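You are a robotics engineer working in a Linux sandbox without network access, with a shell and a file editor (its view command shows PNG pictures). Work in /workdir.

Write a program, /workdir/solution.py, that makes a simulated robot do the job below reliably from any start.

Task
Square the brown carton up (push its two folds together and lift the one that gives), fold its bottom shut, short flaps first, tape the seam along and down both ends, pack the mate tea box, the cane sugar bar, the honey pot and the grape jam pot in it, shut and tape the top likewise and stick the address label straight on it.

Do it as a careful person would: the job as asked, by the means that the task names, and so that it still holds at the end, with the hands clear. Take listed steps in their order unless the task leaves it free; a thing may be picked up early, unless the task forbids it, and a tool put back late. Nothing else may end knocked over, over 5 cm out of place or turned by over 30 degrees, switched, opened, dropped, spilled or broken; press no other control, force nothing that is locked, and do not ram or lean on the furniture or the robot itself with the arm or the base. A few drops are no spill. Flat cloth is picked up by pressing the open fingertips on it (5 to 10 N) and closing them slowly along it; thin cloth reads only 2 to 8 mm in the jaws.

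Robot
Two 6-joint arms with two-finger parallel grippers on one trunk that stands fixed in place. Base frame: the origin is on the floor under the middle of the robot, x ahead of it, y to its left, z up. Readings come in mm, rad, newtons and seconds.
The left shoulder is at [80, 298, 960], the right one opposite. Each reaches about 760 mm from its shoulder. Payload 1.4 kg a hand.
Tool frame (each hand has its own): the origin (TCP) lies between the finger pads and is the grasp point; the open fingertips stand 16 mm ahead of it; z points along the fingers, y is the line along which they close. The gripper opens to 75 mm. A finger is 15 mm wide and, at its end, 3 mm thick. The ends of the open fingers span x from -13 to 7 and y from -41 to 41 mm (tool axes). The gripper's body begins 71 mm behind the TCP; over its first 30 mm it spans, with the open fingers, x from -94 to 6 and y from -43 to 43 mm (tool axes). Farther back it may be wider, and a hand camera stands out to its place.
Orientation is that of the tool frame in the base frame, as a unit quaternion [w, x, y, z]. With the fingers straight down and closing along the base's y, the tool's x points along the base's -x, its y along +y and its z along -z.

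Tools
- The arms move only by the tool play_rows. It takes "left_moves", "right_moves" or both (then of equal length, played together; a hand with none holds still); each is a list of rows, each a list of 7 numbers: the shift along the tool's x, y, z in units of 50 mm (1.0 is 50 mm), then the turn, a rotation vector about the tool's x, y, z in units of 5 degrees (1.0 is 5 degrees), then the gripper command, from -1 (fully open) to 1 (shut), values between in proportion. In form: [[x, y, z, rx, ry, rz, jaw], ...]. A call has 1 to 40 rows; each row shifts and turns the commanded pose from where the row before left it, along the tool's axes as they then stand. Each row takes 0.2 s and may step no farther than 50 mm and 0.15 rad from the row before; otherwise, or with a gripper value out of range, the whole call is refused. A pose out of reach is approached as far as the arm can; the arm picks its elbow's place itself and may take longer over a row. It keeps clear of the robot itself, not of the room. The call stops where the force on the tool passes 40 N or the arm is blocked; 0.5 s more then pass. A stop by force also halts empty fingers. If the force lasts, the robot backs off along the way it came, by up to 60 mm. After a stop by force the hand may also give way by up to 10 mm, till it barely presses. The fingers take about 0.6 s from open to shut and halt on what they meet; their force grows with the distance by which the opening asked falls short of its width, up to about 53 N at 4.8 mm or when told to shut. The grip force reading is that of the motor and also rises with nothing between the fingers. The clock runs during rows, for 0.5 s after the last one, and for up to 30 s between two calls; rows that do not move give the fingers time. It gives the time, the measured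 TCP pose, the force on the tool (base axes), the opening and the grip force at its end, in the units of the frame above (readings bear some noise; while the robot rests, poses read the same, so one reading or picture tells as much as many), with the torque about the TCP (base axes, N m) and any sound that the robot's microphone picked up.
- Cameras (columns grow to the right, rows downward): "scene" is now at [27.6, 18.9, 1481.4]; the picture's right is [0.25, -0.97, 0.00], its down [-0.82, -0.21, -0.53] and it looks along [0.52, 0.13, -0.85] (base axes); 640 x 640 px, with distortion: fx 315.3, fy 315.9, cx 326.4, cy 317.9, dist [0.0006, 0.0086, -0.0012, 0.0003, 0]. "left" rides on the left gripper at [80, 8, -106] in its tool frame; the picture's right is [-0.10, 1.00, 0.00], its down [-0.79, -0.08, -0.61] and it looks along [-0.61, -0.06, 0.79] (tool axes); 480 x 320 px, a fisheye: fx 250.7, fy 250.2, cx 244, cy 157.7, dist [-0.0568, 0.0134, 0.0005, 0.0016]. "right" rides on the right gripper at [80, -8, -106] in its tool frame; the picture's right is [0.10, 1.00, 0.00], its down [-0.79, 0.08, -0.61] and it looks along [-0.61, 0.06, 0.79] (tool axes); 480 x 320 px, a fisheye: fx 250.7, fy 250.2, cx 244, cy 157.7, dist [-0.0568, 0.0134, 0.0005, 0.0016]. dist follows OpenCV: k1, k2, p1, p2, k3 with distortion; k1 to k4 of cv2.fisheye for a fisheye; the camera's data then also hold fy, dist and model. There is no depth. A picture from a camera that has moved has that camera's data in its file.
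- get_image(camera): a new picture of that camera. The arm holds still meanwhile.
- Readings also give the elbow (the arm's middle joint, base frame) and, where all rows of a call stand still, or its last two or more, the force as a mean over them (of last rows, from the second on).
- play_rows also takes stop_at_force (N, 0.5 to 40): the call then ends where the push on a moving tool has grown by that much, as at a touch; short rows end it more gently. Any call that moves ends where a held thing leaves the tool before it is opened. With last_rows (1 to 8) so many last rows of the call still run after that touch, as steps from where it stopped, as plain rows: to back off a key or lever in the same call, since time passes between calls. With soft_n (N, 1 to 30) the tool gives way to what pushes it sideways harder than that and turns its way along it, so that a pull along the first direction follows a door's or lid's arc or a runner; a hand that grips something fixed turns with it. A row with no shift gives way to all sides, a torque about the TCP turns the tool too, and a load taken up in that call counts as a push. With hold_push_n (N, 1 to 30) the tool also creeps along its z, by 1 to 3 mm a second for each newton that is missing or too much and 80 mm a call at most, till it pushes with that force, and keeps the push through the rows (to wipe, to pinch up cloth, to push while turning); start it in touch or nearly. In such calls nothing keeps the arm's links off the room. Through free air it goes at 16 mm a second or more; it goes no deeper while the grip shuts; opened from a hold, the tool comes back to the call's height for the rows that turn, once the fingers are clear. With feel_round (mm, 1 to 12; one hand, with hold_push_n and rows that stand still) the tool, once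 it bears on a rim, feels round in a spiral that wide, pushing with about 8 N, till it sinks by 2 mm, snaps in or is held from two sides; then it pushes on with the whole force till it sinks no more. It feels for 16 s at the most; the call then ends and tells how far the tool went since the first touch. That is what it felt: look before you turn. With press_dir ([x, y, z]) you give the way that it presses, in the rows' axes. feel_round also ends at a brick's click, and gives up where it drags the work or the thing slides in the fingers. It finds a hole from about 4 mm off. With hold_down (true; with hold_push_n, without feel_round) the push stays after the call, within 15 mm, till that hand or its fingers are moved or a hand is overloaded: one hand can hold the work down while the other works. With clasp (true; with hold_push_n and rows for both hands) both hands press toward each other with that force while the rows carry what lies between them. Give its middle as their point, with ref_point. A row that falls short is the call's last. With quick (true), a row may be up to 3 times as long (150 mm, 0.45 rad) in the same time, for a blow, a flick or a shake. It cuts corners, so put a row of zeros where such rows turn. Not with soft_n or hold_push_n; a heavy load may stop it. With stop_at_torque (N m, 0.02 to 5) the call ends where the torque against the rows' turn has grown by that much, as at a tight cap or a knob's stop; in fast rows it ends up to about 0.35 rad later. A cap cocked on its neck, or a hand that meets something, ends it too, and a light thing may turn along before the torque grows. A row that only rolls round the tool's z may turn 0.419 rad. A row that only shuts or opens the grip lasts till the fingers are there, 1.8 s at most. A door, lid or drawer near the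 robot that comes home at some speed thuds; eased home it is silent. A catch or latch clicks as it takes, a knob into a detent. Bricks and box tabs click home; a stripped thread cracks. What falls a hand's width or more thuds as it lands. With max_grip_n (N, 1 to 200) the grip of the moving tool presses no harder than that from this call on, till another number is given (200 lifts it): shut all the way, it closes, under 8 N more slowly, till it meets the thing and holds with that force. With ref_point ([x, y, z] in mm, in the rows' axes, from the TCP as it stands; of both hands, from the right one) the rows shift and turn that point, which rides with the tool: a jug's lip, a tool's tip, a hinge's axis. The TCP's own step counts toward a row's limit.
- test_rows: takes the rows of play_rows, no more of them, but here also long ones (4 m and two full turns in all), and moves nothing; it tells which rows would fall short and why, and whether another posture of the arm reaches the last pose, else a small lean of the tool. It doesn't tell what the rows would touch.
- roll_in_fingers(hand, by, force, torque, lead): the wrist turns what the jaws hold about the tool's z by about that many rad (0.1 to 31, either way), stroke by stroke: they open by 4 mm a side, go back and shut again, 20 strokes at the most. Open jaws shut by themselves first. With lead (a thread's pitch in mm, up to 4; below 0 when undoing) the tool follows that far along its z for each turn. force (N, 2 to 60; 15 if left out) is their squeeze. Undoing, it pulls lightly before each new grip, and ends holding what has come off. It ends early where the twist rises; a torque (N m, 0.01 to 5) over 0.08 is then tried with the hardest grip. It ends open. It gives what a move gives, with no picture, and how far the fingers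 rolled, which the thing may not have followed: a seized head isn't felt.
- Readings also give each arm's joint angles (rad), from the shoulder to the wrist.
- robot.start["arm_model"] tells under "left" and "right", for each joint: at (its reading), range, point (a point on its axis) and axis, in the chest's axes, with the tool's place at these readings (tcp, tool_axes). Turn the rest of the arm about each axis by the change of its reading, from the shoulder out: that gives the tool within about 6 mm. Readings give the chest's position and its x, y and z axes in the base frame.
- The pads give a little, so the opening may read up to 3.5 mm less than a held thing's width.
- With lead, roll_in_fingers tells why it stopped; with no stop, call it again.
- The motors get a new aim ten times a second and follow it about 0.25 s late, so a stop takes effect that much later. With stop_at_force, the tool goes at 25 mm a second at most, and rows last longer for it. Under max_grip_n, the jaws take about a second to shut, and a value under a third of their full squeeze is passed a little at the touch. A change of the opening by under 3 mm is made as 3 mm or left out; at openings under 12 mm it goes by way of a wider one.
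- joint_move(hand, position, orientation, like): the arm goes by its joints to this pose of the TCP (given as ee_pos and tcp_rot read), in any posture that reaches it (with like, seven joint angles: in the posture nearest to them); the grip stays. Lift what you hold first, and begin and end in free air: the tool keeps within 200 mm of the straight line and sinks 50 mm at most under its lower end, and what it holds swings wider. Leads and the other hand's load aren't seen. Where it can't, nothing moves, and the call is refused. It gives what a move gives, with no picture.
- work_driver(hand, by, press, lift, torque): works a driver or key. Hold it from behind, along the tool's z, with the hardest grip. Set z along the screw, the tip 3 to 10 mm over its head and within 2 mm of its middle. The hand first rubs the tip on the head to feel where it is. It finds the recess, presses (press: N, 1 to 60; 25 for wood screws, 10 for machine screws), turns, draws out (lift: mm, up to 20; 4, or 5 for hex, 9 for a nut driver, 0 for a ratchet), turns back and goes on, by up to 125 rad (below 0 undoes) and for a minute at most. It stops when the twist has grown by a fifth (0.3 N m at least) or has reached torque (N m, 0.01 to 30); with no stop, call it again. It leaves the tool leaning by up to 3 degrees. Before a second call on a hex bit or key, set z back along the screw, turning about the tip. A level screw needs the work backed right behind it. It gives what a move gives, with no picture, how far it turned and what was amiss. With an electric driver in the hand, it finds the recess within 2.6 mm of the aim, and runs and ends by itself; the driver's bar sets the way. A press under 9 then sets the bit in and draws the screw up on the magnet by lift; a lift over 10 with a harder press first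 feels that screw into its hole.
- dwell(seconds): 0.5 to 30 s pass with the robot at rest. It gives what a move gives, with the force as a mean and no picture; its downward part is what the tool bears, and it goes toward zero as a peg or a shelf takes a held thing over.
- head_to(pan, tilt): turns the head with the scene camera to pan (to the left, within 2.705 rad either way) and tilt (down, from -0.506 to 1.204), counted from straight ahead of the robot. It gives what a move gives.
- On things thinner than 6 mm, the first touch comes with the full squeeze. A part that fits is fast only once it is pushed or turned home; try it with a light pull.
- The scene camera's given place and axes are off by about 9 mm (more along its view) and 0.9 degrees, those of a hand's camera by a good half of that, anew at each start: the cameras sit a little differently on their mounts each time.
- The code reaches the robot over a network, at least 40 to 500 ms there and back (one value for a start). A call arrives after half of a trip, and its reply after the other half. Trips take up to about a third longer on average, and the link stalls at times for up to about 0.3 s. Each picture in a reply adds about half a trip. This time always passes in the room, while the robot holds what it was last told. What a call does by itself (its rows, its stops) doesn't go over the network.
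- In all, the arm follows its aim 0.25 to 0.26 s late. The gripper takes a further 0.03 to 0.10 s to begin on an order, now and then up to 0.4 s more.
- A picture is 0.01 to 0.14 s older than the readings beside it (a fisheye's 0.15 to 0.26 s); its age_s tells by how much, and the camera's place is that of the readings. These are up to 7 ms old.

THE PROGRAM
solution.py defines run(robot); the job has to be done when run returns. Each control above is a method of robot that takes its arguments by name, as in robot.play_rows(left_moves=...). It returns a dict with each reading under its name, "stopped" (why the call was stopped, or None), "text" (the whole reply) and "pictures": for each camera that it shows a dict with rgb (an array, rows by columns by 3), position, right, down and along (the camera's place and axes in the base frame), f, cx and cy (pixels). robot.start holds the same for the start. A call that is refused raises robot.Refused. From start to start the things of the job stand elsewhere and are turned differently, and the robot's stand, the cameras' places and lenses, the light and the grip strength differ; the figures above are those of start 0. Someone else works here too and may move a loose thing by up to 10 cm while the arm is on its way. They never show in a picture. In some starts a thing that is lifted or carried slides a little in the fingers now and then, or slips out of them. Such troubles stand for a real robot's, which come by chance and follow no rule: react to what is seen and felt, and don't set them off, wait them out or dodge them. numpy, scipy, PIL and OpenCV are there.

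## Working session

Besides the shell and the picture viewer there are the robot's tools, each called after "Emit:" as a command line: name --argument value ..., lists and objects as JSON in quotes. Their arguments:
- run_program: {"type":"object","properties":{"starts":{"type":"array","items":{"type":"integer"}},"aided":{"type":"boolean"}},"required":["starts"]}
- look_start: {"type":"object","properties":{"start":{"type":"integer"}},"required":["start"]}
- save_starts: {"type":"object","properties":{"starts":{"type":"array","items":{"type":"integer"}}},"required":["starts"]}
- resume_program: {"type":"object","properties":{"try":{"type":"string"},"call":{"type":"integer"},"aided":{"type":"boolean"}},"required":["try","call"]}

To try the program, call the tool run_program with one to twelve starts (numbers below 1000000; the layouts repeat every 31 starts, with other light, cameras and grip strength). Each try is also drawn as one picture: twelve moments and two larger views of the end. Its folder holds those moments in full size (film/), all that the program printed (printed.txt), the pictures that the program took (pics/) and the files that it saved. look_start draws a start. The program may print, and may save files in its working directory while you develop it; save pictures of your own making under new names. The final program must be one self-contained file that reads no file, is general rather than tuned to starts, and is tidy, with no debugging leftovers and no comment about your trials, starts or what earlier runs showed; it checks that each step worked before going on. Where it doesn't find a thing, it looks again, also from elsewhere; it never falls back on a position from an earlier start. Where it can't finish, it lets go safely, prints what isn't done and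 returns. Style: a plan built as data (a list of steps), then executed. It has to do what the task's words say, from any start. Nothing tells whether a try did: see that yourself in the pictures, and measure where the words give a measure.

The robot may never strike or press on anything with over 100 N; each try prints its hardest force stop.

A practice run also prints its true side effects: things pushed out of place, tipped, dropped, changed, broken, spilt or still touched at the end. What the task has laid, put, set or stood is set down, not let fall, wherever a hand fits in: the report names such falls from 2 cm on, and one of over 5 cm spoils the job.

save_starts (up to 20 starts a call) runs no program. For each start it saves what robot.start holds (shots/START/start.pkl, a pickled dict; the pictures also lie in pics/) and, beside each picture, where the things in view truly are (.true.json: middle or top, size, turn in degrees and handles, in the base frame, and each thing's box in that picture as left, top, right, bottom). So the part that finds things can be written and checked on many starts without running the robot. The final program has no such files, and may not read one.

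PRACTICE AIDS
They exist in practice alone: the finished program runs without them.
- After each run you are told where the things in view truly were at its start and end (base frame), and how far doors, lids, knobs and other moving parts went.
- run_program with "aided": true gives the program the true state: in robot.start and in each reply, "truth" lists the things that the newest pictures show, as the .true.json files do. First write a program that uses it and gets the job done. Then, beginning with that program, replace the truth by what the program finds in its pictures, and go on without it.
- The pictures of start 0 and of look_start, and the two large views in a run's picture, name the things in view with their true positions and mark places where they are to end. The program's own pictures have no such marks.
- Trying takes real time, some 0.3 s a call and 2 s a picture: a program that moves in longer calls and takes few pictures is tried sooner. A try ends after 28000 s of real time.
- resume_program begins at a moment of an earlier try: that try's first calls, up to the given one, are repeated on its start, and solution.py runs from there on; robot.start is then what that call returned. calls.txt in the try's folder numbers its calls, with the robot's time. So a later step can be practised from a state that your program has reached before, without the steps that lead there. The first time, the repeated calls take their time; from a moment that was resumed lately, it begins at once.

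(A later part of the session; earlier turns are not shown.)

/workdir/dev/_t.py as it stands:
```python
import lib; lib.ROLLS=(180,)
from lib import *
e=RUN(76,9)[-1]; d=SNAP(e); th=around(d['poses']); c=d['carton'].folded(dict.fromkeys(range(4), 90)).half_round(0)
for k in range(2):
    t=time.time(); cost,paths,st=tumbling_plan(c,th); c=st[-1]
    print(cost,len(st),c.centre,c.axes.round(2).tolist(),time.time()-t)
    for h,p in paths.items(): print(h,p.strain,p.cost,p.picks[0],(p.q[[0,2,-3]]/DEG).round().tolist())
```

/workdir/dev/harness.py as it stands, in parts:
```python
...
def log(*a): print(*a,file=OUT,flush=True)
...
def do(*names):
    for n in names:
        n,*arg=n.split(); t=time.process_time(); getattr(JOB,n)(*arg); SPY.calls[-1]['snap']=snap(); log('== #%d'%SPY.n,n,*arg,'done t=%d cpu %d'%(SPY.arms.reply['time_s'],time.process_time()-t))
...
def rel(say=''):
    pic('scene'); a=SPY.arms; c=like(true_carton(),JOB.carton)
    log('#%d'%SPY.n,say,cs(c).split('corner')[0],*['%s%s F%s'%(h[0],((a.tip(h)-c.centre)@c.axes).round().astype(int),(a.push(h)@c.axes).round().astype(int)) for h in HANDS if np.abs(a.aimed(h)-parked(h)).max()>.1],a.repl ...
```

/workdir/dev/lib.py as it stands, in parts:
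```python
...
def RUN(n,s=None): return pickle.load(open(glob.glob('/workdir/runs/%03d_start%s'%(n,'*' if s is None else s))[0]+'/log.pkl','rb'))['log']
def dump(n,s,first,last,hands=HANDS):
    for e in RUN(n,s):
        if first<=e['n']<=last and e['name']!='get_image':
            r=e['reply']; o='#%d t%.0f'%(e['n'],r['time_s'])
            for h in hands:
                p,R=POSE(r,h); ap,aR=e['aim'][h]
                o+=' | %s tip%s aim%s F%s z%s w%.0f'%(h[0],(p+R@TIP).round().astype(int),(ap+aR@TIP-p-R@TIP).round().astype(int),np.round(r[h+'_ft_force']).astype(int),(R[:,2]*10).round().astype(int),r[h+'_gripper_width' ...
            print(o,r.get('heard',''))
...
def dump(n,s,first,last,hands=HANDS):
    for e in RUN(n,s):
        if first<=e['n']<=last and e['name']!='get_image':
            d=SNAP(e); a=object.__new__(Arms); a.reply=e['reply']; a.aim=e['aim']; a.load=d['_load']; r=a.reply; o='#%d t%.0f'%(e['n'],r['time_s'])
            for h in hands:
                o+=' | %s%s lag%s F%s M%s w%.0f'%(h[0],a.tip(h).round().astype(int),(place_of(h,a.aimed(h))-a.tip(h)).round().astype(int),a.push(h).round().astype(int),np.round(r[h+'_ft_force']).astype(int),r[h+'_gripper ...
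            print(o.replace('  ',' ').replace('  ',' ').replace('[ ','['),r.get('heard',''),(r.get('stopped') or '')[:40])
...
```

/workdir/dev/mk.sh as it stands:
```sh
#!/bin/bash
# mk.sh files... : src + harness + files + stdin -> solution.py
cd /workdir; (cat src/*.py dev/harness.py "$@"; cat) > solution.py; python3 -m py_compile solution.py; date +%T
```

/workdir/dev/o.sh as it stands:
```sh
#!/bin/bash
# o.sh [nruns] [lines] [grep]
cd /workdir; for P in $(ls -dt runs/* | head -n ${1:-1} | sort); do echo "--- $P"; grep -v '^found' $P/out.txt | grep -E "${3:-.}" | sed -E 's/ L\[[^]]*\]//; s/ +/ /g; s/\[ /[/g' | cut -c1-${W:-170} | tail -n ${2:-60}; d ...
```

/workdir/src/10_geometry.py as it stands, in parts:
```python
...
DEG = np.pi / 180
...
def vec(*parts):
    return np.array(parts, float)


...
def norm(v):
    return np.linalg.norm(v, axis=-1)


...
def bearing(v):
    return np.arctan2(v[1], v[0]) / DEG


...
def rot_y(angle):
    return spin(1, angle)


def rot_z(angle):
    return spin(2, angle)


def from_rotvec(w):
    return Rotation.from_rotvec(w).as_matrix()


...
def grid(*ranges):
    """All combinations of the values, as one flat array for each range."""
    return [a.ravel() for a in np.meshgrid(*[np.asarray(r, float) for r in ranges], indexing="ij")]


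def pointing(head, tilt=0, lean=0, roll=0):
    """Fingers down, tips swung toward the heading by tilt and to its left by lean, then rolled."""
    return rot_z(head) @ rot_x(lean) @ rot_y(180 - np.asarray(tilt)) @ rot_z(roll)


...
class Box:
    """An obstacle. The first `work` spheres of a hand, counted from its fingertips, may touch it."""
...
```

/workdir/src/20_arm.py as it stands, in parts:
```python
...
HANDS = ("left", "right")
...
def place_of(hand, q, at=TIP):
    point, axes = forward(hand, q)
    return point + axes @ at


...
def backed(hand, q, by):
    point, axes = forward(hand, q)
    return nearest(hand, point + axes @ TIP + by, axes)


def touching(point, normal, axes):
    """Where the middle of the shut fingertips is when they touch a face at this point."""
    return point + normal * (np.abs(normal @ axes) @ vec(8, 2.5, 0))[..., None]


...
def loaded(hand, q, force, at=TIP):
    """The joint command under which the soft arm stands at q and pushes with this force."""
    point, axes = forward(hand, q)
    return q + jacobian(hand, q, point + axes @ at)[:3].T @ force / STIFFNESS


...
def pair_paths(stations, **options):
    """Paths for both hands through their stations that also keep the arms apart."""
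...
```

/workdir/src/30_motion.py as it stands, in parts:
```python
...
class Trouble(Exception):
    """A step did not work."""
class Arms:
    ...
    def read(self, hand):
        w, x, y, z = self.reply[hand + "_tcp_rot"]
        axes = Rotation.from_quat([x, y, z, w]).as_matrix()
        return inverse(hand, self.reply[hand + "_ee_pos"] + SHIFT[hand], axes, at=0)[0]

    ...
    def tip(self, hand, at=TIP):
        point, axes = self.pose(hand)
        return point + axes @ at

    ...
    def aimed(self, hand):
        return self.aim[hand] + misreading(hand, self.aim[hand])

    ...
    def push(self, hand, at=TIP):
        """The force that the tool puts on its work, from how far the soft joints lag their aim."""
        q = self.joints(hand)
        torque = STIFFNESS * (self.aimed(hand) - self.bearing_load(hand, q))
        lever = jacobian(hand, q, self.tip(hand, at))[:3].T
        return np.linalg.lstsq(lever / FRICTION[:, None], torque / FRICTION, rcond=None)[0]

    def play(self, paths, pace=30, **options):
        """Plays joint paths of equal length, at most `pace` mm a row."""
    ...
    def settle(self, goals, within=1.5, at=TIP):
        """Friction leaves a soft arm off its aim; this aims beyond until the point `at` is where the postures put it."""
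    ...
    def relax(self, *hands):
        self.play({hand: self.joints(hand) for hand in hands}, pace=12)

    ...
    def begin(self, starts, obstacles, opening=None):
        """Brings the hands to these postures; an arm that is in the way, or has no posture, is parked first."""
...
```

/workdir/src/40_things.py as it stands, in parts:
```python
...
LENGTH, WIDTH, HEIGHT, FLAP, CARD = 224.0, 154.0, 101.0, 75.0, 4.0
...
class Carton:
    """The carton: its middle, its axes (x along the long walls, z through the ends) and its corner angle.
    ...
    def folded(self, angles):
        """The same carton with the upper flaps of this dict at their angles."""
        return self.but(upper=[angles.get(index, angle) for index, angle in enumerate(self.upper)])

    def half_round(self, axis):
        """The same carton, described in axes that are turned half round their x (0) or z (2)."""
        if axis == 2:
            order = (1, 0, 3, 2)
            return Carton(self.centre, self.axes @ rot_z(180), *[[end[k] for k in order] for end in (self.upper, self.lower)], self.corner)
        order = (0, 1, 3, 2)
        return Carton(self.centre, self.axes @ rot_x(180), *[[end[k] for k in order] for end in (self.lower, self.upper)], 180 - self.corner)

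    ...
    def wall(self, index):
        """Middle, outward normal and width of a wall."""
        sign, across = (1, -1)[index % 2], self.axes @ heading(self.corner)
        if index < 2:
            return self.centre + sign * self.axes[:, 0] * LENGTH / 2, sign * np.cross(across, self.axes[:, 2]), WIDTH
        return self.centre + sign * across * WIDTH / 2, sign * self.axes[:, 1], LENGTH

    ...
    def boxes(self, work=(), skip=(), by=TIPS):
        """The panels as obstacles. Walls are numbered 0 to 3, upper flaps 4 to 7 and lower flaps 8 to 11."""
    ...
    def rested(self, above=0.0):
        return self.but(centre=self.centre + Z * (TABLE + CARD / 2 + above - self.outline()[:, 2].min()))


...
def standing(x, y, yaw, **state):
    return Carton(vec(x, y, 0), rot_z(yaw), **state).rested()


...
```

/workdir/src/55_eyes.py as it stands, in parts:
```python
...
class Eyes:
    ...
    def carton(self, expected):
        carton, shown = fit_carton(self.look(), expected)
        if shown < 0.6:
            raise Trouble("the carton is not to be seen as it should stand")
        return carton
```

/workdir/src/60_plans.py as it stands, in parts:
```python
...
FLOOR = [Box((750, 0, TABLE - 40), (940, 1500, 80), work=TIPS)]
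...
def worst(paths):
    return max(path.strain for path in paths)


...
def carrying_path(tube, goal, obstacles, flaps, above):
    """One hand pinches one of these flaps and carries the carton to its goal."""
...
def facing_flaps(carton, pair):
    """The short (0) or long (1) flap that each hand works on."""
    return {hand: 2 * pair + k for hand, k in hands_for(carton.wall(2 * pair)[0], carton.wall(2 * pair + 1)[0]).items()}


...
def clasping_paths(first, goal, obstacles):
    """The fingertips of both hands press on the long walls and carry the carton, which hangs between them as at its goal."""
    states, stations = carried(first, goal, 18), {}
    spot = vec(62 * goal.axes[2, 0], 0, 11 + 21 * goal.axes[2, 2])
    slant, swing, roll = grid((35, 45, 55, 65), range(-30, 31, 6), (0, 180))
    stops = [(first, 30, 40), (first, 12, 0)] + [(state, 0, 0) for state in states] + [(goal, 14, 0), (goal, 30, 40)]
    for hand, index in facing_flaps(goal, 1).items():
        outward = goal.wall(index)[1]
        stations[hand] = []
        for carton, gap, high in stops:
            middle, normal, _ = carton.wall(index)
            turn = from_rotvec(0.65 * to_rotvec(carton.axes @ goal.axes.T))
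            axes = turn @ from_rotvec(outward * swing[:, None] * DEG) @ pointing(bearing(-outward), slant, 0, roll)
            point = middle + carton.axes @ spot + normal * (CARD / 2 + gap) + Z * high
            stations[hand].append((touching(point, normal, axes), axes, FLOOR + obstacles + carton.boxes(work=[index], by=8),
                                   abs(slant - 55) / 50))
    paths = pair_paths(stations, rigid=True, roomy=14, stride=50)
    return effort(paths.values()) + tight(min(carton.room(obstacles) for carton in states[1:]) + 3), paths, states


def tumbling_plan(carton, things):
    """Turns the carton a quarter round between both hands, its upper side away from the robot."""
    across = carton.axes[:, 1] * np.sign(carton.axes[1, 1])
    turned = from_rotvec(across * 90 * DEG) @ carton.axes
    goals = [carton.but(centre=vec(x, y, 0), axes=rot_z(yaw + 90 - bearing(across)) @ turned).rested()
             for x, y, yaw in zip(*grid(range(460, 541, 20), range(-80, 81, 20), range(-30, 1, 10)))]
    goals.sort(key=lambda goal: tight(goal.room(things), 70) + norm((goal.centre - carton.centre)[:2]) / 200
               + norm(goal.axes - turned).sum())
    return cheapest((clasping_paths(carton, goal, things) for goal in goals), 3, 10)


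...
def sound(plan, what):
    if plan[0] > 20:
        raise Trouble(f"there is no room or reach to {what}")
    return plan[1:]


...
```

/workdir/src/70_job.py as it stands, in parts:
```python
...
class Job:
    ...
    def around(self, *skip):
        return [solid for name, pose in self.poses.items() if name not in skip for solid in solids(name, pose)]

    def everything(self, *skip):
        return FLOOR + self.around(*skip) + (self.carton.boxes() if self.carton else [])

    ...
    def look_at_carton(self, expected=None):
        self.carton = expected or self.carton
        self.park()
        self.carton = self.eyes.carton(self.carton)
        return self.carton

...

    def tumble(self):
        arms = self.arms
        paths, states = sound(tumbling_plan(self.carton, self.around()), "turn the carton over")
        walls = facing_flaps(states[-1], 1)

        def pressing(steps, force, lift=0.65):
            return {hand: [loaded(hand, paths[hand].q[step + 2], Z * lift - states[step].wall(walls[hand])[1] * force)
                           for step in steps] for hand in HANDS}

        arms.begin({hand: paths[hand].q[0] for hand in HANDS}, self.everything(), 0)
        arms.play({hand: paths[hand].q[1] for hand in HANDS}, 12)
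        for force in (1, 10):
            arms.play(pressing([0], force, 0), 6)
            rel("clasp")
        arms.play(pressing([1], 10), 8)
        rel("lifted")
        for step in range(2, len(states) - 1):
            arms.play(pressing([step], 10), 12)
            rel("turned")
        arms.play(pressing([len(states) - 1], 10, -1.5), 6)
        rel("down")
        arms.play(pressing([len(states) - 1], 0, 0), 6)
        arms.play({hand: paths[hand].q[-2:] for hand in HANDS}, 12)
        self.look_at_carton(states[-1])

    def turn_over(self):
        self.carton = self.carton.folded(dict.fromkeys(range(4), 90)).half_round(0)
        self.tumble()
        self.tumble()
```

```bash
cd /workdir/dev; python3 -c "
from lib import *
dump(81,9,270,279); print(); dump(80,9,270,285)
for e in RUN(81,9):
    if e['n']==278: print({k:v for k,v in e['reply'].items() if not k.startswith(('left_','right_','chest','head'))})
for n in (79,80,81):
  for e in RUN(n,9):
    if e['name']=='get_image' and 270<e['n']<286: print(n,e['n'],[(t['name'][13:],np.round(t['centre']).astype(int).tolist()) for t in e['truth'] if t['name'] in('brown carton','brown carton back wall')])
"; tail -20 ../runs/081_start9/calls.txt | cut -c1-150 | head -12
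```

```text
#270 t671 | l[438 75 871] lag[-33 -25 9] F[-4 -7 1] M[5 8 -4] w0 | r[378 -67 885] lag[8 34 44] F[4 8 0] M[-5 -8 1] w0  
#272 t676 | l[428 78 897] lag[-23 -28 27] F[-2 -9 2] M[2 9 -3] w0 | r[395 -62 954] lag[-10 24 12] F[2 8 -2] M[-2 -8 4] w0  
#274 t680 | l[411 69 918] lag[-3 -21 40] F[0 -6 4] M[0 6 -5] w0 | r[412 -59 1005] lag[-23 16 -15] F[0 6 -3] M[0 -5 4] w0  
#276 t685 | l[421 70 940] lag[-5 -27 38] F[-1 -7 3] M[3 8 -4] w0 | r[415 -67 1008] lag[-19 17 -7] F[0 7 -3] M[-1 -7 2] w0  
#278 t689 | l[426 38 985] lag[-1 -1 0] F[-1 0 0] M[-1 1 0] w0 | r[406 -56 1000] lag[0 -1 -2] F[0 0 0] M[-2 0 0] w0 thud, thud, thud 

#270 t670 | l[438 75 869] lag[-36 -27 12] F[-4 -9 1] M[5 10 -1] w0 | r[381 -67 887] lag[5 37 47] F[2 8 1] M[-2 -9 -1] w0  
#272 t675 | l[401 63 889] lag[1 -15 37] F[1 -5 5] M[-1 4 -8] w0 | r[413 -47 999] lag[-27 12 -29] F[-1 5 -3] M[0 -6 3] w0  
#274 t679 | l[406 65 918] lag[-1 -20 41] F[0 -6 4] M[2 6 -6] w0 | r[416 -57 1012] lag[-26 16 -19] F[-1 6 -3] M[-1 -8 3] w0  
#276 t683 | l[412 66 937] lag[0 -26 43] F[0 -7 4] M[-1 7 -6] w0 | r[421 -65 1017] lag[-24 17 -14] F[0 7 -4] M[-1 -7 3] w0  
#278 t686 | l[425 66 947] lag[-3 -32 39] F[0 -9 3] M[-3 8 -5] w0 | r[426 -75 1006] lag[-20 21 -5] F[0 9 -3] M[-1 -9 3] w0  
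#280 t689 | l[445 62 958] lag[-10 -35 20] F[0 -10 0] M[-2 11 1] w0 | r[429 -79 995] lag[-12 17 -9] F[1 9 -5] M[-3 -9 4] w0  
#282 t693 | l[478 54 964] lag[-30 -35 -6] F[-3 -11 -4] M[5 10 4] w0 | r[422 -88 956] lag[8 20 6] F[4 11 -3] M[-6 -10 2] w0  
#284 t695 | l[493 49 965] lag[-46 -27 -36] F[-4 -11 -8] M[4 10 9] w0 | r[413 -89 930] lag[17 17 4] F[6 11 -3] M[-7 -11 3] w0  
{'stopped': None, 'time_s': 689.3, "left joints allow a turn about the tool's z of": [0.175, -4.014], "right joints allow a turn about the tool's z of": [2.618, -1.571], 'heard': 'thud, thud, thud'}
79 271 [('', [445, -93, 874]), ('back wall', [500, 51, 874])]
79 273 [('', [447, -90, 895]), ('back wall', [496, 56, 895])]
79 275 [('', [442, -89, 907]), ('back wall', [489, 57, 906])]
79 277 [('', [699, -106, 792]), ('back wall', [708, 47, 792])]
79 279 [('', [699, -106, 792]), ('back wall', [708, 47, 792])]
79 281 [('', [699, -106, 792]), ('back wall', [708, 47, 792])]
79 283 [('', [699, -106, 792]), ('back wall', [708, 47, 792])]
79 285 [('', [699, -106, 792]), ('back wall', [708, 47, 792])]
80 271 [('', [444, -92, 881]), ('back wall', [499, 51, 872])]
80 273 [('', [474, -67, 967]), ('back wall', [459, 47, 865])]
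80 275 [('', [428, -99, 948]), ('back wall', [413, 28, 864])]
80 277 [('', [423, -102, 950]), ('back wall', [410, 34, 879])]
80 279 [('', [429, -102, 934]), ('back wall', [430, 44, 884])]
80 281 [('', [442, -114, 894]), ('back wall', [459, 32, 849])]
80 283 [('', [421, -106, 889]), ('back wall', [479, 31, 853])]
80 285 [('', [408, -96, 887]), ('back wall', [488, 31, 855])]
81 271 [('', [442, -93, 876]), ('back wall', [499, 50, 874])]
81 273 [('', [463, -83, 934]), ('back wall', [489, 60, 885])]
81 275 [('', [464, -85, 962]), ('back wall', [462, 46, 883])]
81 277 [('', [419, -98, 943]), ('back wall', [428, 42, 880])]
81 279 [('', [655, 144, 21])]
81 281 [('', [656, 146, 2])]
81 283 [('', [656, 146, 2])]
81 285 [('', [656, 146, 2])]
271 671.5 s get_image
272 676.1 s play_rows
273 676.5 s get_image
274 680.5 s play_rows
275 680.8 s get_image
276 685.0 s play_rows
277 685.5 s get_image
278 689.3 s play_rows
279 689.7 s get_image
280 695.2 s play_rows
281 695.5 s get_image
282 700.9 s play_rows
```

```bash
cd /workdir; python3 - <<'EOF'
p='src/70_job.py'; s=open(p).read()
i=s.index('    def tumble'); j=s.index('    def turn_over')
s=s[:i]+'''    def tumble(self):
        arms = self.arms
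        paths, states = sound(tumbling_plan(self.carton, self.around()), "turn the carton over")
        walls, trim = facing_flaps(states[-1], 1), dict.fromkeys(HANDS, vec(0, 0, 0))

        def clasp(step, force, lift):
            """Soft wrists buckle under a hard squeeze, so it is light and the hands are kept opposite each other."""
            goals = {hand: paths[hand].q[step + 2] for hand in HANDS}
            normals = {hand: states[step].wall(walls[hand])[1] for hand in HANDS}
            arms.play({hand: loaded(hand, backed(hand, q, trim[hand]), Z * lift - normals[hand] * force)
                       for hand, q in goals.items()}, 10)
            for hand, q in goals.items():
                miss = place_of(hand, q) - arms.tip(hand)
                trim[hand] = trim[hand] + (miss - normals[hand] * (miss @ normals[hand])) * 0.4 * (lift > 0)
            rel("clasp %d %s %s" % (step, *[(arms.tip(h) - place_of(h, q)).round() for h, q in goals.items()]))
            if norm(arms.tip("left") - arms.tip("right")) < WIDTH - 10:
                raise Trouble("the carton slipped from between the hands")

        arms.begin({hand: paths[hand].q[0] for hand in HANDS}, self.everything(), 0)
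        arms.play({hand: paths[hand].q[1] for hand in HANDS}, 12)
        arms.settle({hand: paths[hand].q[1] for hand in HANDS}, 2.5)
        last = len(states) - 1
        for stage in [(0, 1, 0), (0, 5.5, 0)] + [(step, 5.5, 0.65) for step in range(1, last)] + [(last, 5.5, -1), (last, 0, 0)]:
            clasp(*stage)
        arms.play({hand: paths[hand].q[-2:] for hand in HANDS}, 12)
        self.look_at_carton(states[-1])

'''+s[j:]
open(p,'w').write(s)
p='src/60_plans.py'; s=open(p).read()
s=s.replace('grid(range(460, 541, 20), range(-80, 81, 20), range(-30, 1, 10))','grid(range(490, 551, 20), range(-80, 81, 20), range(-30, 1, 10))')
open(p,'w').write(s)
EOF
dev/mk.sh dev/_r.py <<'EOF'
def main(a):
    do('turn_over')
EOF
```

```text
11:26:18
```

Emit:
resume_program --try "076_start9" --call 262 --aided true

```text
start 9: the program ran to its end; ended at 691 s after 18 calls; force stops 0; side effects: none; picture: runs/082_start9/film.png
truly, at the start (base frame, mm): brown carton middle [511.0, 56.0, 742.0], turned -91.0 degrees; mate tea box middle [577.0, 256.0, 761.0], turned 130.0 degrees; brown carton inside top [467.0, 57.0, 818.0], turned -91.0 degrees; cane sugar bar middle [481.0, 406.0, 758.0], turned -27.0 degrees; honey pot middle [482.0, -279.0, 763.0], turned -140.0 degrees; grape jam pot middle [574.0, -274.0, 763.0], turned -95.0 degrees; address label middle [693.0, 267.0, 815.0], turned -103.0 degrees; brown carton back bottom flap middle [420.0, -92.0, 751.0], turned to 0.0 degrees (shut 90.0, open 0.0); brown carton front bottom flap middle [423.0, 58.0, 742.0], turned to 0.0 degrees (shut 90.0, open 0.0); brown carton left bottom flap middle [427.0, 93.0, 748.0], turned to 0.0 degrees (shut 90.0, open 0.0); brown carton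 back wall middle [509.0, -93.0, 751.0], turned to 178.0 degrees (shut 90.0, open 0.0); brown carton left wall middle [512.0, 92.0, 748.0], turned to 2.0 degrees (shut 90.0, open 0.0); brown carton back top flap middle [597.0, -95.0, 751.0], turned to 0.0 degrees (shut 90.0, open 0.0)
truly, at the end (base frame, mm): mate tea box middle [556.0, 285.0, 761.0], turned 106.0 degrees; cane sugar bar middle [481.0, 406.0, 758.0], turned -27.0 degrees; honey pot middle [482.0, -279.0, 763.0], turned -140.0 degrees; grape jam pot middle [574.0, -274.0, 763.0], turned -95.0 degrees; address label middle [693.0, 267.0, 815.0], turned -103.0 degrees; brown carton right top flap middle [598.0, -92.0, 877.0], turned to 1.0 degrees (shut 90.0, open 0.0); brown carton right wall middle [597.0, -92.0, 792.0], turned to 89.9 degrees (shut 90.0, open 0.0); brown carton back top flap middle [722.0, -38.0, 881.0], turned to -0.7 degrees (shut 90.0, open 0.0); brown carton front top flap middle [692.0, -189.0, 881.0], turned to 0.9 degrees (shut 90.0, open 0.0); brown carton back wall middle [722.0, -39.0, 792.0], turned to 90.1 degrees (shut 90.0, open 0.0); brown carton back bottom flap middle [714.0, -76.0, 742.0], turned to 90.1 degrees (shut 90.0, open 0.0); label feeder middle [718.0, 261.0, 777.0], turned -103.0 degrees; brown carton left top flap middle [816.0, -136.0, 877.0], turned to 0.2 degrees (shut 90.0, open 0.0); brown carton left bottom flap middle [779.0, -128.0, 746.0], turned to 89.8 degrees (shut 90.0, open 0.0)
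truly, parts that move: brown carton back bottom flap turns from 90 (shut) to 0 (open) degrees: 0 at the start, 0 to 90.2 on the way, 90.1 at the end; brown carton front bottom flap turns from 90 (shut) to 0 (open) degrees: 0 at the start, 0 to 90.2 on the way, 90.1 at the end; brown carton left bottom flap turns from 90 (shut) to 0 (open) degrees: 0 at the start, 0 to 89.9 on the way, 89.8 at the end; brown carton back wall turns from 90 (shut) to 0 (open) degrees: 178 at the start, 90.1 to 178 on the way, 90.1 at the end; brown carton left wall turns from 90 (shut) to 0 (open) degrees: 2 at the start, 2 to 89.9 on the way, 89.9 at the end; brown carton back top flap turns from 90 (shut) to 0 (open) degrees: 0 at the start, -1 to 0 on the way, -0.7 at the end; brown carton left top flap turns from 90 (shut) to 0 (open) degrees: 0.3 at the start, 0.2 to 0.3 on the way, 0.2 at the end; brown carton right wall turns from 90 (shut) to 0 (open) degrees: 89.9 at the start, 89.9 to 89.9 on the way, 89.9 at the end
CRASH
```

```bash
cd /workdir; W=230 dev/o.sh 1 70
```

```text
--- runs/082_start9
#268 clasp 0 [-3. -1. -0.] [-0. 3. 5.] C[467 -25 866] yaw -24 up [0 0 -57] l[-65 -84 10] F[0 1 -1] r[-67 79 4] F[3 -6 4] 
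#270 clasp 0 [-5. -2. 0.] [0. 4. 6.] C[467 -24 866] yaw -24 up [0 0 -57] l[-66 -82 10] F[0 5 -1] r[-68 78 4] F[2 -8 2] 
#272 clasp 1 [-5. -2. -2.] [3. 4. 7.] C[473 -22 875] yaw -21 up [-5 2 -57] l[-65 -82 9] F[0 5 0] r[-75 77 0] F[2 -7 1] 
#274 clasp 2 [-3. -2. -0.] [5. 3. 4.] C[478 -20 896] yaw -19 up [-19 7 -53] l[-65 -82 6] F[0 5 0] r[-78 77 4] F[-1 -4 -1] 
#276 clasp 3 [-2. -2. -0.] [5. 3. 5.] C[478 -18 907] yaw -18 up [-33 11 -46] l[-66 -82 4] F[-1 5 0] r[-82 78 3] F[1 -5 0] 
#278 clasp 4 [-5. -9. 5.] [2. 8. 3.] C[703 -101 818] yaw 161 up [-14 5 55] l[239 -78 217] F[2 2 0] r[248 71 222] F[0 -3 0] 
#280 clasp 5 [-11. -15. 10.] [5. 17. 10.] C[707 -114 793] yaw 169 up [0 0 57] l[271 -120 184] F[1 0 0] r[293 9 187] F[0 0 0] 
CRASH Trouble('the carton slipped from between the hands') [('do', 1826), ('turn_over', 1726), ('tumble', 1720), ('clasp', 1713)]
```

```bash
cd /workdir; sed -i 's/range(-30, 31, 6), (0, 180))/range(-30, 31, 6), range(120, 241, 30))/' src/60_plans.py; cd dev;  OMP_NUM_THREADS=1 python3 _t.py; cd ..; dev/mk.sh dev/_r.py <<'EOF'
def main(a):
    do('turn_over')
EOF
```

```text
0.590056365077199 9 [490.  -20.  856.7] [[0.0, -0.34, -0.94], [-0.0, -0.94, 0.34], [-1.0, 0.0, -0.0]] 1.954777479171753
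left 0.25514830397357985 0.05257960405399247 117 [[-1.0, 46.0, 118.0, -57.0, -77.0, -81.0], [-5.0, 54.0, 119.0, -70.0, -74.0, -85.0], [-7.0, 55.0, 61.0, 59.0, -58.0, -68.0]]
right 0.16967862326460428 0.11264983378502251 115 [[15.0, -8.0, 160.0, -29.0, 26.0, 64.0], [21.0, 9.0, 159.0, -47.0, 21.0, 67.0], [4.0, 31.0, 103.0, 34.0, 58.0, 73.0]]
1.2736694030393774 9 [490.  -20.  792.5] [[-0.94, -0.34, -0.0], [0.34, -0.94, 0.0], [-0.0, 0.0, 1.0]] 2.1730763912200928
left 0.3280391756524633 0.1539777528496533 114 [[-3.0, 44.0, 116.0, -67.0, -72.0, -29.0], [-7.0, 51.0, 117.0, -76.0, -68.0, -29.0], [-9.0, 64.0, 60.0, 42.0, -59.0, -12.0]]
right 0.5004273454586738 0.2912251290785869 135 [[11.0, 7.0, 157.0, -55.0, 27.0, 48.0], [17.0, 23.0, 155.0, -69.0, 21.0, 50.0], [5.0, 36.0, 119.0, -6.0, 48.0, 69.0]]
11:29:09
```

Emit:
resume_program --try "076_start9" --call 262 --aided true

```text
start 9: the program ran to its end; ended at 686 s after 16 calls; force stops 0; side effects: none; picture: runs/083_start9/film.png
truly, at the start (base frame, mm): brown carton middle [511.0, 56.0, 742.0], turned -91.0 degrees; mate tea box middle [577.0, 256.0, 761.0], turned 130.0 degrees; brown carton inside top [467.0, 57.0, 818.0], turned -91.0 degrees; cane sugar bar middle [481.0, 406.0, 758.0], turned -27.0 degrees; honey pot middle [482.0, -279.0, 763.0], turned -140.0 degrees; grape jam pot middle [574.0, -274.0, 763.0], turned -95.0 degrees; address label middle [693.0, 267.0, 815.0], turned -103.0 degrees; brown carton back bottom flap middle [420.0, -92.0, 751.0], turned to 0.0 degrees (shut 90.0, open 0.0); brown carton front bottom flap middle [423.0, 58.0, 742.0], turned to 0.0 degrees (shut 90.0, open 0.0); brown carton left bottom flap middle [427.0, 93.0, 748.0], turned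 to 0.0 degrees (shut 90.0, open 0.0); brown carton back wall middle [509.0, -93.0, 751.0], turned to 178.0 degrees (shut 90.0, open 0.0); brown carton left wall middle [512.0, 92.0, 748.0], turned to 2.0 degrees (shut 90.0, open 0.0); brown carton back top flap middle [597.0, -95.0, 751.0], turned to 0.0 degrees (shut 90.0, open 0.0)
truly, at the end (base frame, mm): brown carton middle [676.0, -177.0, 792.0], turned 160.0 degrees; mate tea box middle [556.0, 285.0, 761.0], turned 106.0 degrees; cane sugar bar middle [481.0, 406.0, 758.0], turned -27.0 degrees; honey pot middle [482.0, -279.0, 763.0], turned -140.0 degrees; grape jam pot middle [574.0, -274.0, 763.0], turned -95.0 degrees; address label middle [693.0, 267.0, 815.0], turned -103.0 degrees; brown carton right top flap middle [597.0, -67.0, 877.0], turned to 1.3 degrees (shut 90.0, open 0.0); brown carton right wall middle [597.0, -67.0, 792.0], turned to 89.9 degrees (shut 90.0, open 0.0); brown carton back top flap middle [728.0, -32.0, 881.0], turned to -0.8 degrees (shut 90.0, open 0.0); brown carton front top flap middle [676.0, -176.0, 881.0], turned to 1.0 degrees (shut 90.0, open 0.0); brown carton back wall middle [728.0, -32.0, 792.0], turned to 90.1 degrees (shut 90.0, open 0.0); brown carton back bottom flap middle [715.0, -68.0, 742.0], turned to 90.1 degrees (shut 90.0, open 0.0); label feeder middle [718.0, 261.0, 777.0], turned -103.0 degrees; brown carton left top flap middle [807.0, -143.0, 877.0], turned to -0.1 degrees (shut 90.0, open 0.0); brown carton left bottom flap middle [771.0, -130.0, 746.0], turned to 89.8 degrees (shut 90.0, open 0.0)
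truly, parts that move: brown carton back bottom flap turns from 90 (shut) to 0 (open) degrees: 0 at the start, 0 to 90.2 on the way, 90.1 at the end; brown carton front bottom flap turns from 90 (shut) to 0 (open) degrees: 0 at the start, 0 to 90.2 on the way, 90.1 at the end; brown carton left bottom flap turns from 90 (shut) to 0 (open) degrees: 0 at the start, 0 to 89.9 on the way, 89.8 at the end; brown carton back wall turns from 90 (shut) to 0 (open) degrees: 178 at the start, 90.1 to 178 on the way, 90.1 at the end; brown carton left wall turns from 90 (shut) to 0 (open) degrees: 2 at the start, 2 to 89.9 on the way, 89.9 at the end; brown carton back top flap turns from 90 (shut) to 0 (open) degrees: 0 at the start, -1 to 0 on the way, -0.8 at the end; brown carton left top flap turns from 90 (shut) to 0 (open) degrees: 0.3 at the start, -0.1 to 0.3 on the way, -0.1 at the end; brown carton right wall turns from 90 (shut) to 0 (open) degrees: 89.9 at the start, 89.9 to 89.9 on the way, 89.9 at the end
CRASH
```

```bash
cd /workdir; W=230 dev/o.sh 1 70
```

```text
--- runs/083_start9
#268 clasp 0 [-3. -1. 0.] [-1. 1. 3.] C[467 -24 866] yaw -24 up [0 0 -57] l[-65 -84 10] F[0 1 1] r[-67 80 6] F[1 -3 1] 
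#270 clasp 0 [-4. -1. 0.] [-1. 2. 4.] C[467 -24 866] yaw -24 up [0 0 -57] l[-66 -82 10] F[0 5 0] r[-67 79 5] F[1 -7 1] 
#272 clasp 1 [-4. -1. -2.] [-0. 2. 5.] C[469 -23 875] yaw -23 up [-4 2 -57] l[-65 -82 9] F[0 5 -1] r[-70 79 1] F[1 -7 0] 
#274 clasp 2 [-2. -1. -1.] [2. 2. 2.] C[473 -22 897] yaw -22 up [-18 8 -54] l[-66 -82 6] F[0 5 -1] r[-72 79 1] F[0 -5 0] 
#276 clasp 3 [-2. -1. -2.] [2. 2. 3.] C[474 -19 906] yaw -20 up [-31 12 -46] l[-66 -82 5] F[0 5 -1] r[-77 79 0] F[1 -6 0] 
#278 clasp 4 [-11. -14. 4.] [3. 8. 9.] C[702 -105 793] yaw 160 up [0 0 57] l[291 -72 174] F[2 0 1] r[295 69 183] F[0 -2 0] thud
CRASH Trouble('the carton slipped from between the hands') [('do', 1826), ('turn_over', 1726), ('tumble', 1720), ('clasp', 1713)]
```

```bash
cd /workdir; dev/mk.sh dev/_r.py <<'EOF'
def main(a):
    JOB.carton = JOB.carton.folded(dict.fromkeys(range(4), 90)).half_round(0)
    old=a.play; cnt=[0]
    def play(paths,pace=30,**k):
        if pace==10 and len(paths)==2:
            cnt[0]+=1
            if cnt[0]>=6:
                s={h:a.aimed(h) for h in HANDS}
                for t in np.linspace(0,1,9)[1:-1]:
                    old({h:s[h]+(paths[h]-s[h])*t for h in HANDS},pace); rel('   %.2f %s %s'%(t,a.tip('left').round(),a.tip('right').round()))
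        old(paths,pace,**k)
    a.play=play
    do('tumble')
EOF
```

```text
11:32:13
```

Emit:
resume_program --try "076_start9" --call 262 --aided true

```text
start 9: the program ran to its end; ended at 706 s after 30 calls; force stops 0; side effects: none; picture: runs/084_start9/film.png
truly, at the start (base frame, mm): brown carton middle [511.0, 56.0, 742.0], turned -91.0 degrees; mate tea box middle [577.0, 256.0, 761.0], turned 130.0 degrees; brown carton inside top [467.0, 57.0, 818.0], turned -91.0 degrees; cane sugar bar middle [481.0, 406.0, 758.0], turned -27.0 degrees; honey pot middle [482.0, -279.0, 763.0], turned -140.0 degrees; grape jam pot middle [574.0, -274.0, 763.0], turned -95.0 degrees; address label middle [693.0, 267.0, 815.0], turned -103.0 degrees; brown carton back bottom flap middle [420.0, -92.0, 751.0], turned to 0.0 degrees (shut 90.0, open 0.0); brown carton front bottom flap middle [423.0, 58.0, 742.0], turned to 0.0 degrees (shut 90.0, open 0.0); brown carton left bottom flap middle [427.0, 93.0, 748.0], turned to 0.0 degrees (shut 90.0, open 0.0); brown carton back wall middle [509.0, -93.0, 751.0], turned to 178.0 degrees (shut 90.0, open 0.0); brown carton left wall middle [512.0, 92.0, 748.0], turned to 2.0 degrees (shut 90.0, open 0.0); brown carton back top flap middle [597.0, -95.0, 751.0], turned to 0.0 degrees (shut 90.0, open 0.0)
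truly, at the end (base frame, mm): brown carton middle [692.0, -171.0, 792.0], turned 169.0 degrees; mate tea box middle [556.0, 285.0, 761.0], turned 106.0 degrees; cane sugar bar middle [481.0, 406.0, 758.0], turned -27.0 degrees; honey pot middle [482.0, -279.0, 763.0], turned -140.0 degrees; grape jam pot middle [574.0, -274.0, 763.0], turned -95.0 degrees; address label middle [693.0, 267.0, 815.0], turned -103.0 degrees; brown carton right top flap middle [597.0, -75.0, 877.0], turned to 1.0 degrees (shut 90.0, open 0.0); brown carton right wall middle [597.0, -74.0, 792.0], turned to 89.9 degrees (shut 90.0, open 0.0); brown carton back top flap middle [721.0, -20.0, 881.0], turned to -0.7 degrees (shut 90.0, open 0.0); brown carton front top flap middle [692.0, -170.0, 881.0], turned to 0.9 degrees (shut 90.0, open 0.0); brown carton back wall middle [721.0, -20.0, 792.0], turned to 90.1 degrees (shut 90.0, open 0.0); brown carton back bottom flap middle [714.0, -57.0, 742.0], turned to 90.0 degrees (shut 90.0, open 0.0); label feeder middle [718.0, 261.0, 777.0], turned -103.0 degrees; brown carton left top flap middle [816.0, -116.0, 877.0], turned to 0.1 degrees (shut 90.0, open 0.0); brown carton left bottom flap middle [779.0, -109.0, 746.0], turned to 89.8 degrees (shut 90.0, open 0.0)
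truly, parts that move: brown carton back bottom flap turns from 90 (shut) to 0 (open) degrees: 0 at the start, 0 to 90.2 on the way, 90 at the end; brown carton front bottom flap turns from 90 (shut) to 0 (open) degrees: 0 at the start, 0 to 90.2 on the way, 90.1 at the end; brown carton left bottom flap turns from 90 (shut) to 0 (open) degrees: 0 at the start, 0 to 89.9 on the way, 89.8 at the end; brown carton back wall turns from 90 (shut) to 0 (open) degrees: 178 at the start, 90.1 to 178 on the way, 90.1 at the end; brown carton left wall turns from 90 (shut) to 0 (open) degrees: 2 at the start, 2 to 89.9 on the way, 89.9 at the end; brown carton back top flap turns from 90 (shut) to 0 (open) degrees: 0 at the start, -1 to 0 on the way, -0.7 at the end; brown carton left top flap turns from 90 (shut) to 0 (open) degrees: 0.3 at the start, 0.1 to 0.3 on the way, 0.1 at the end; brown carton right wall turns from 90 (shut) to 0 (open) degrees: 89.9 at the start, 89.9 to 89.9 on the way, 89.9 at the end
CRASH
```

```bash
cd /workdir; W=230 dev/o.sh 1 70 | tail -n +6 | head -30
```

```text
#276 clasp 3 [-1. -1. -2.] [2. 2. 3.] C[475 -20 907] yaw -21 up [-31 13 -46] l[-66 -82 5] F[0 5 -1] r[-76 79 0] F[0 -5 0] 
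#278 0.12 [454. 77. 945.] [389. -71. 955.] C[475 -20 907] yaw -21 up [-32 14 -45] l[-66 -82 5] F[0 5 -1] r[-79 79 -1] F[0 -5 0] 
#280 0.25 [456. 76. 949.] [390. -71. 956.] C[475 -19 908] yaw -21 up [-35 15 -43] l[-66 -82 5] F[0 5 -1] r[-77 79 2] F[0 -5 0] 
#282 0.38 [457. 76. 952.] [391. -72. 958.] C[475 -19 908] yaw -20 up [-36 15 -42] l[-66 -82 4] F[0 5 -2] r[-78 79 2] F[0 -5 0] 
#284 0.50 [459. 75. 955.] [392. -72. 959.] C[475 -19 909] yaw -21 up [-37 16 -41] l[-67 -82 5] F[0 5 -1] r[-77 79 2] F[0 -5 0] 
#286 0.62 [460. 75. 957.] [393. -72. 961.] C[475 -18 909] yaw -202 up [-38 17 -39] l[-67 -82 4] F[0 5 -1] r[-78 79 2] F[0 -4 0] 
#288 0.75 [461. 74. 961.] [395. -72. 964.] C[630 -67 859] yaw -196 up [-44 13 34] l[38 -87 223] F[0 5 1] r[50 71 243] F[-1 -3 0] 
#290 0.88 [453. 64. 964.] [400. -67. 976.] C[707 -95 793] yaw -11 up [0 0 57] l[-279 109 172] F[0 -1 1] r[-306 -29 184] F[0 1 0] 
#292 clasp 4 [-11. -14. 7.] [2. 10. 13.] C[707 -95 793] yaw -11 up [0 0 57] l[-280 107 176] F[-1 0 0] r[-306 -29 186] F[0 0 0] 
CRASH Trouble('the carton slipped from between the hands') [('main', 1859), ('do', 1826), ('tumble', 1720), ('clasp', 1713)]
```

```bash
cd /workdir; dev/mk.sh dev/_r.py <<'EOF'
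def main(a):
    c=JOB.carton=JOB.carton.folded(dict.fromkeys(range(4), 90)); W=facing_flaps(c,1)
    for slant,rolls,opening in ((55,(180,150,210),0),(55,(0,),0),(55,(90,270),0),(80,range(0,360,30),0),(88,range(0,360,30),0),(88,range(0,360,30),50),(30,(180,150,210),0)):
        st={}
        sw,ro=grid(range(-90,91,10),rolls)
        for h,i in W.items():
            m,n,_=c.wall(i); A=from_rotvec(n*sw[:,None]*DEG)@pointing(bearing(-n),slant,0,ro)
            st[h]=[(touching(m+Z*z+n*(2+g),n,A),A,FLOOR+JOB.around()+c.boxes(work=[i],by=8),abs(sw)/100) for g,z in ((25,30),(0,30),(0,15),(0,0),(0,-15),(25,-15))]
        P=pair_paths(st,rigid=True,roomy=10,opening=opening)
        if worst(P.values())>20: log(slant,rolls,'infeasible',[p.strain for p in P.values()]); continue
        a.begin({h:P[h].q[0] for h in HANDS},JOB.everything(),opening)
        a.play({h:P[h].q[1] for h in HANDS},8)
        out=[]
        for k,f in ((1,6),(1,14),(2,14),(3,14),(4,14)):
            a.play({h:loaded(h,P[h].q[k],-c.wall(W[h])[1]*f) for h in HANDS},6)
            out.append(' '.join('%s%s'%(((a.tip(h)-c.centre)@c.axes)[1:].round().astype(int),(a.push(h)@c.axes)[1:].round(1)) for h in HANDS))
        log(slant,rolls,opening); [log('   ',o) for o in out[1:]]
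        a.relax(*HANDS); a.play({h:P[h].q[5] for h in HANDS},8)
        c=JOB.look_at_carton(c).folded(dict.fromkeys(range(4), 90))
EOF
```

```text
11:36:44
```

Emit:
resume_program --try "076_start9" --call 262 --aided true

```text
start 9: the program ran to its end; ended at 794 s after 52 calls; force stops 0; side effects: none; picture: runs/085_start9/film.png
truly, at the start (base frame, mm): brown carton middle [511.0, 56.0, 742.0], turned -91.0 degrees; mate tea box middle [577.0, 256.0, 761.0], turned 130.0 degrees; brown carton inside top [467.0, 57.0, 818.0], turned -91.0 degrees; cane sugar bar middle [481.0, 406.0, 758.0], turned -27.0 degrees; honey pot middle [482.0, -279.0, 763.0], turned -140.0 degrees; grape jam pot middle [574.0, -274.0, 763.0], turned -95.0 degrees; address label middle [693.0, 267.0, 815.0], turned -103.0 degrees; brown carton back bottom flap middle [420.0, -92.0, 751.0], turned to 0.0 degrees (shut 90.0, open 0.0); brown carton front bottom flap middle [423.0, 58.0, 742.0], turned to 0.0 degrees (shut 90.0, open 0.0); brown carton left bottom flap middle [427.0, 93.0, 748.0], turned to 0.0 degrees (shut 90.0, open 0.0); brown carton back wall middle [509.0, -93.0, 751.0], turned to 178.0 degrees (shut 90.0, open 0.0); brown carton left wall middle [512.0, 92.0, 748.0], turned to 2.0 degrees (shut 90.0, open 0.0); brown carton back top flap middle [597.0, -95.0, 751.0], turned to 0.0 degrees (shut 90.0, open 0.0)
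truly, at the end (base frame, mm): brown carton middle [448.0, -94.0, 866.0], turned -24.0 degrees; mate tea box middle [556.0, 285.0, 761.0], turned 106.0 degrees; brown carton inside top [480.0, -24.0, 911.0], turned -24.0 degrees; cane sugar bar middle [481.0, 406.0, 758.0], turned -27.0 degrees; honey pot middle [482.0, -279.0, 763.0], turned -140.0 degrees; grape jam pot middle [574.0, -274.0, 763.0], turned -95.0 degrees; address label middle [693.0, 267.0, 815.0], turned -103.0 degrees; red tape gun middle [551.0, -476.0, 769.0], turned 50.0 degrees; brown carton front bottom flap middle [464.0, -60.0, 917.0], turned to 90.0 degrees (shut 90.0, open 0.0)
truly, parts that move: brown carton back bottom flap turns from 90 (shut) to 0 (open) degrees: 0 at the start, 0 to 90.2 on the way, 89.9 at the end; brown carton front bottom flap turns from 90 (shut) to 0 (open) degrees: 0 at the start, 0 to 90.2 on the way, 90 at the end; brown carton left bottom flap turns from 90 (shut) to 0 (open) degrees: 0 at the start, 0 to 89.9 on the way, 89.7 at the end; brown carton back wall turns from 90 (shut) to 0 (open) degrees: 178 at the start, 90.1 to 178 on the way, 90.1 at the end; brown carton left wall turns from 90 (shut) to 0 (open) degrees: 2 at the start, 2 to 89.9 on the way, 89.9 at the end; brown carton back top flap turns from 90 (shut) to 0 (open) degrees: 0 at the start, -1 to 2.2 on the way, 1.7 at the end; brown carton right wall turns from 90 (shut) to 0 (open) degrees: 89.9 at the start, 89.9 to 89.9 on the way, 89.9 at the end; brown carton left top flap turns from 90 (shut) to 0 (open) degrees: 0.3 at the start, 0.2 to 0.3 on the way, 0.2 at the end
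```

```bash
cd /workdir; W=230 dev/o.sh 1 70 | grep -v LOOK
```

```text
--- runs/085_start9
55 (180, 150, 210) 0
 [77 30][-12.1 0.4] [-81 35][14.2 -0.8]
 [78 20][-12.3 0.3] [-80 22][14.6 -0.6]
 [78 5][-12.5 0.2] [-80 7][14.9 -0.5]
 [78 -12][-12.5 0. ] [-79 -6][14.6 -0.6]
55 (0,) 0
 [74 29][-12.3 -0.5] [-77 40][13.8 -1. ]
 [75 28][-12.8 -2.4] [-76 29][15. -1.7]
 [74 28][-13.1 -4.9] [-77 13][14.8 -1.8]
 [74 27][-13.3 -7.7] [-76 -3][14.4 -1.2]
55 (90, 270) 0
 [72 32][-12.1 0.4] [-77 35][12.9 0. ]
 [73 24][-13. -0.5] [-75 32][15.5 -2. ]
 [74 8][-13.1 -0.7] [-75 16][14.9 -1.9]
 [74 -6][-13.2 -0.8] [-75 1][15.6 -2.2]
80 range(0, 360, 30) infeasible [np.float64(540.3842601183655), np.float64(0.0)]
88 range(0, 360, 30) infeasible [np.float64(765.5442589280044), np.float64(122.64388267586907)]
88 range(0, 360, 30) infeasible [np.float64(771.8318989470057), np.float64(122.64388267586907)]
30 (180, 150, 210) 0
 [80 31][-13. 0.2] [-81 35][13.5 -0.4]
 [83 18][-13.6 -0.2] [-79 34][17. -4.3]
 [86 3][-14.3 -0.7] [-75 21][15.9 -4.2]
 [85 -11][-14.3 -0.7] [-75 6][16.2 -4.5]
```

```bash
cd /workdir/dev; cat > _t.py <<'EOF'
from lib import *
from multiprocessing import Pool
far=[Box((2000,0,0),(1,1,1))]
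def f(a):
    x,y,yaw=a
    R=rot_z(yaw)@rot_y(-90)
    mid=Carton(vec(x,y,0),R,lower=[90]*4).rested()
    best=[]
    for fl in (0,2,3):
        o=[]
        for dx,gy in ((-40,0),(20,0),(-40,-25),(-40,25)):
            goal=standing(x+dx,y,yaw+gy,lower=[90]*4)
            c,p,s=carrying_path(mid,goal,far,[fl],15); o.append((round(min(c,99),1),p.hand[0],dx,gy))
        best.append('%4.1f %s %3d %3d'%min(o))
    return '%s | %s'%(a,' | '.join(best))
with Pool(2) as p:
    for o in p.imap(f,[(x,y,yaw) for x in (500,560) for y in (-60,40) for yaw in (-40,-20,0,20)]): print(o,flush=True)
EOF
OMP_NUM_THREADS=1 python3 _t.py
```

```text
(500, -60, -40) |  0.3 r -40 -25 | 99.0 l -40   0 |  0.4 r -40 -25
(500, -60, -20) |  1.4 l -40  25 | 99.0 l -40  25 | 31.8 r -40 -25
(500, -60, 0) |  1.0 l -40  25 | 99.0 l -40   0 | 99.0 r -40 -25
(500, -60, 20) |  0.2 l -40   0 | 53.2 l -40  25 | 99.0 r -40 -25
(500, 40, -40) |  0.2 r -40 -25 | 99.0 l -40 -25 | 43.1 r -40 -25
(500, 40, -20) |  0.2 r -40 -25 | 99.0 l -40 -25 | 44.9 r -40 -25
(500, 40, 0) |  1.5 r -40 -25 | 99.0 l -40 -25 | 99.0 l  20   0
(500, 40, 20) |  0.6 l -40  25 | 30.0 l -40  25 | 99.0 l -40 -25
(560, -60, -40) |  0.2 r -40 -25 | 99.0 l -40 -25 |  1.7 r -40 -25
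(560, -60, -20) |  0.7 r -40 -25 | 99.0 l -40 -25 | 99.0 r -40 -25
(560, -60, 0) |  0.6 l -40  25 | 99.0 l -40 -25 | 99.0 r -40 -25
(560, -60, 20) |  0.2 l -40  25 | 99.0 l -40 -25 | 99.0 r -40 -25
(560, 40, -40) |  0.2 r -40 -25 | 99.0 l -40 -25 | 62.9 r -40 -25
(560, 40, -20) |  0.2 r -40 -25 | 99.0 l -40 -25 | 99.0 r -40 -25
(560, 40, 0) |  1.1 r -40 -25 | 99.0 l -40 -25 | 99.0 l -40 -25
(560, 40, 20) |  0.4 l -40  25 | 99.0 l -40 -25 | 99.0 l -40   0
```

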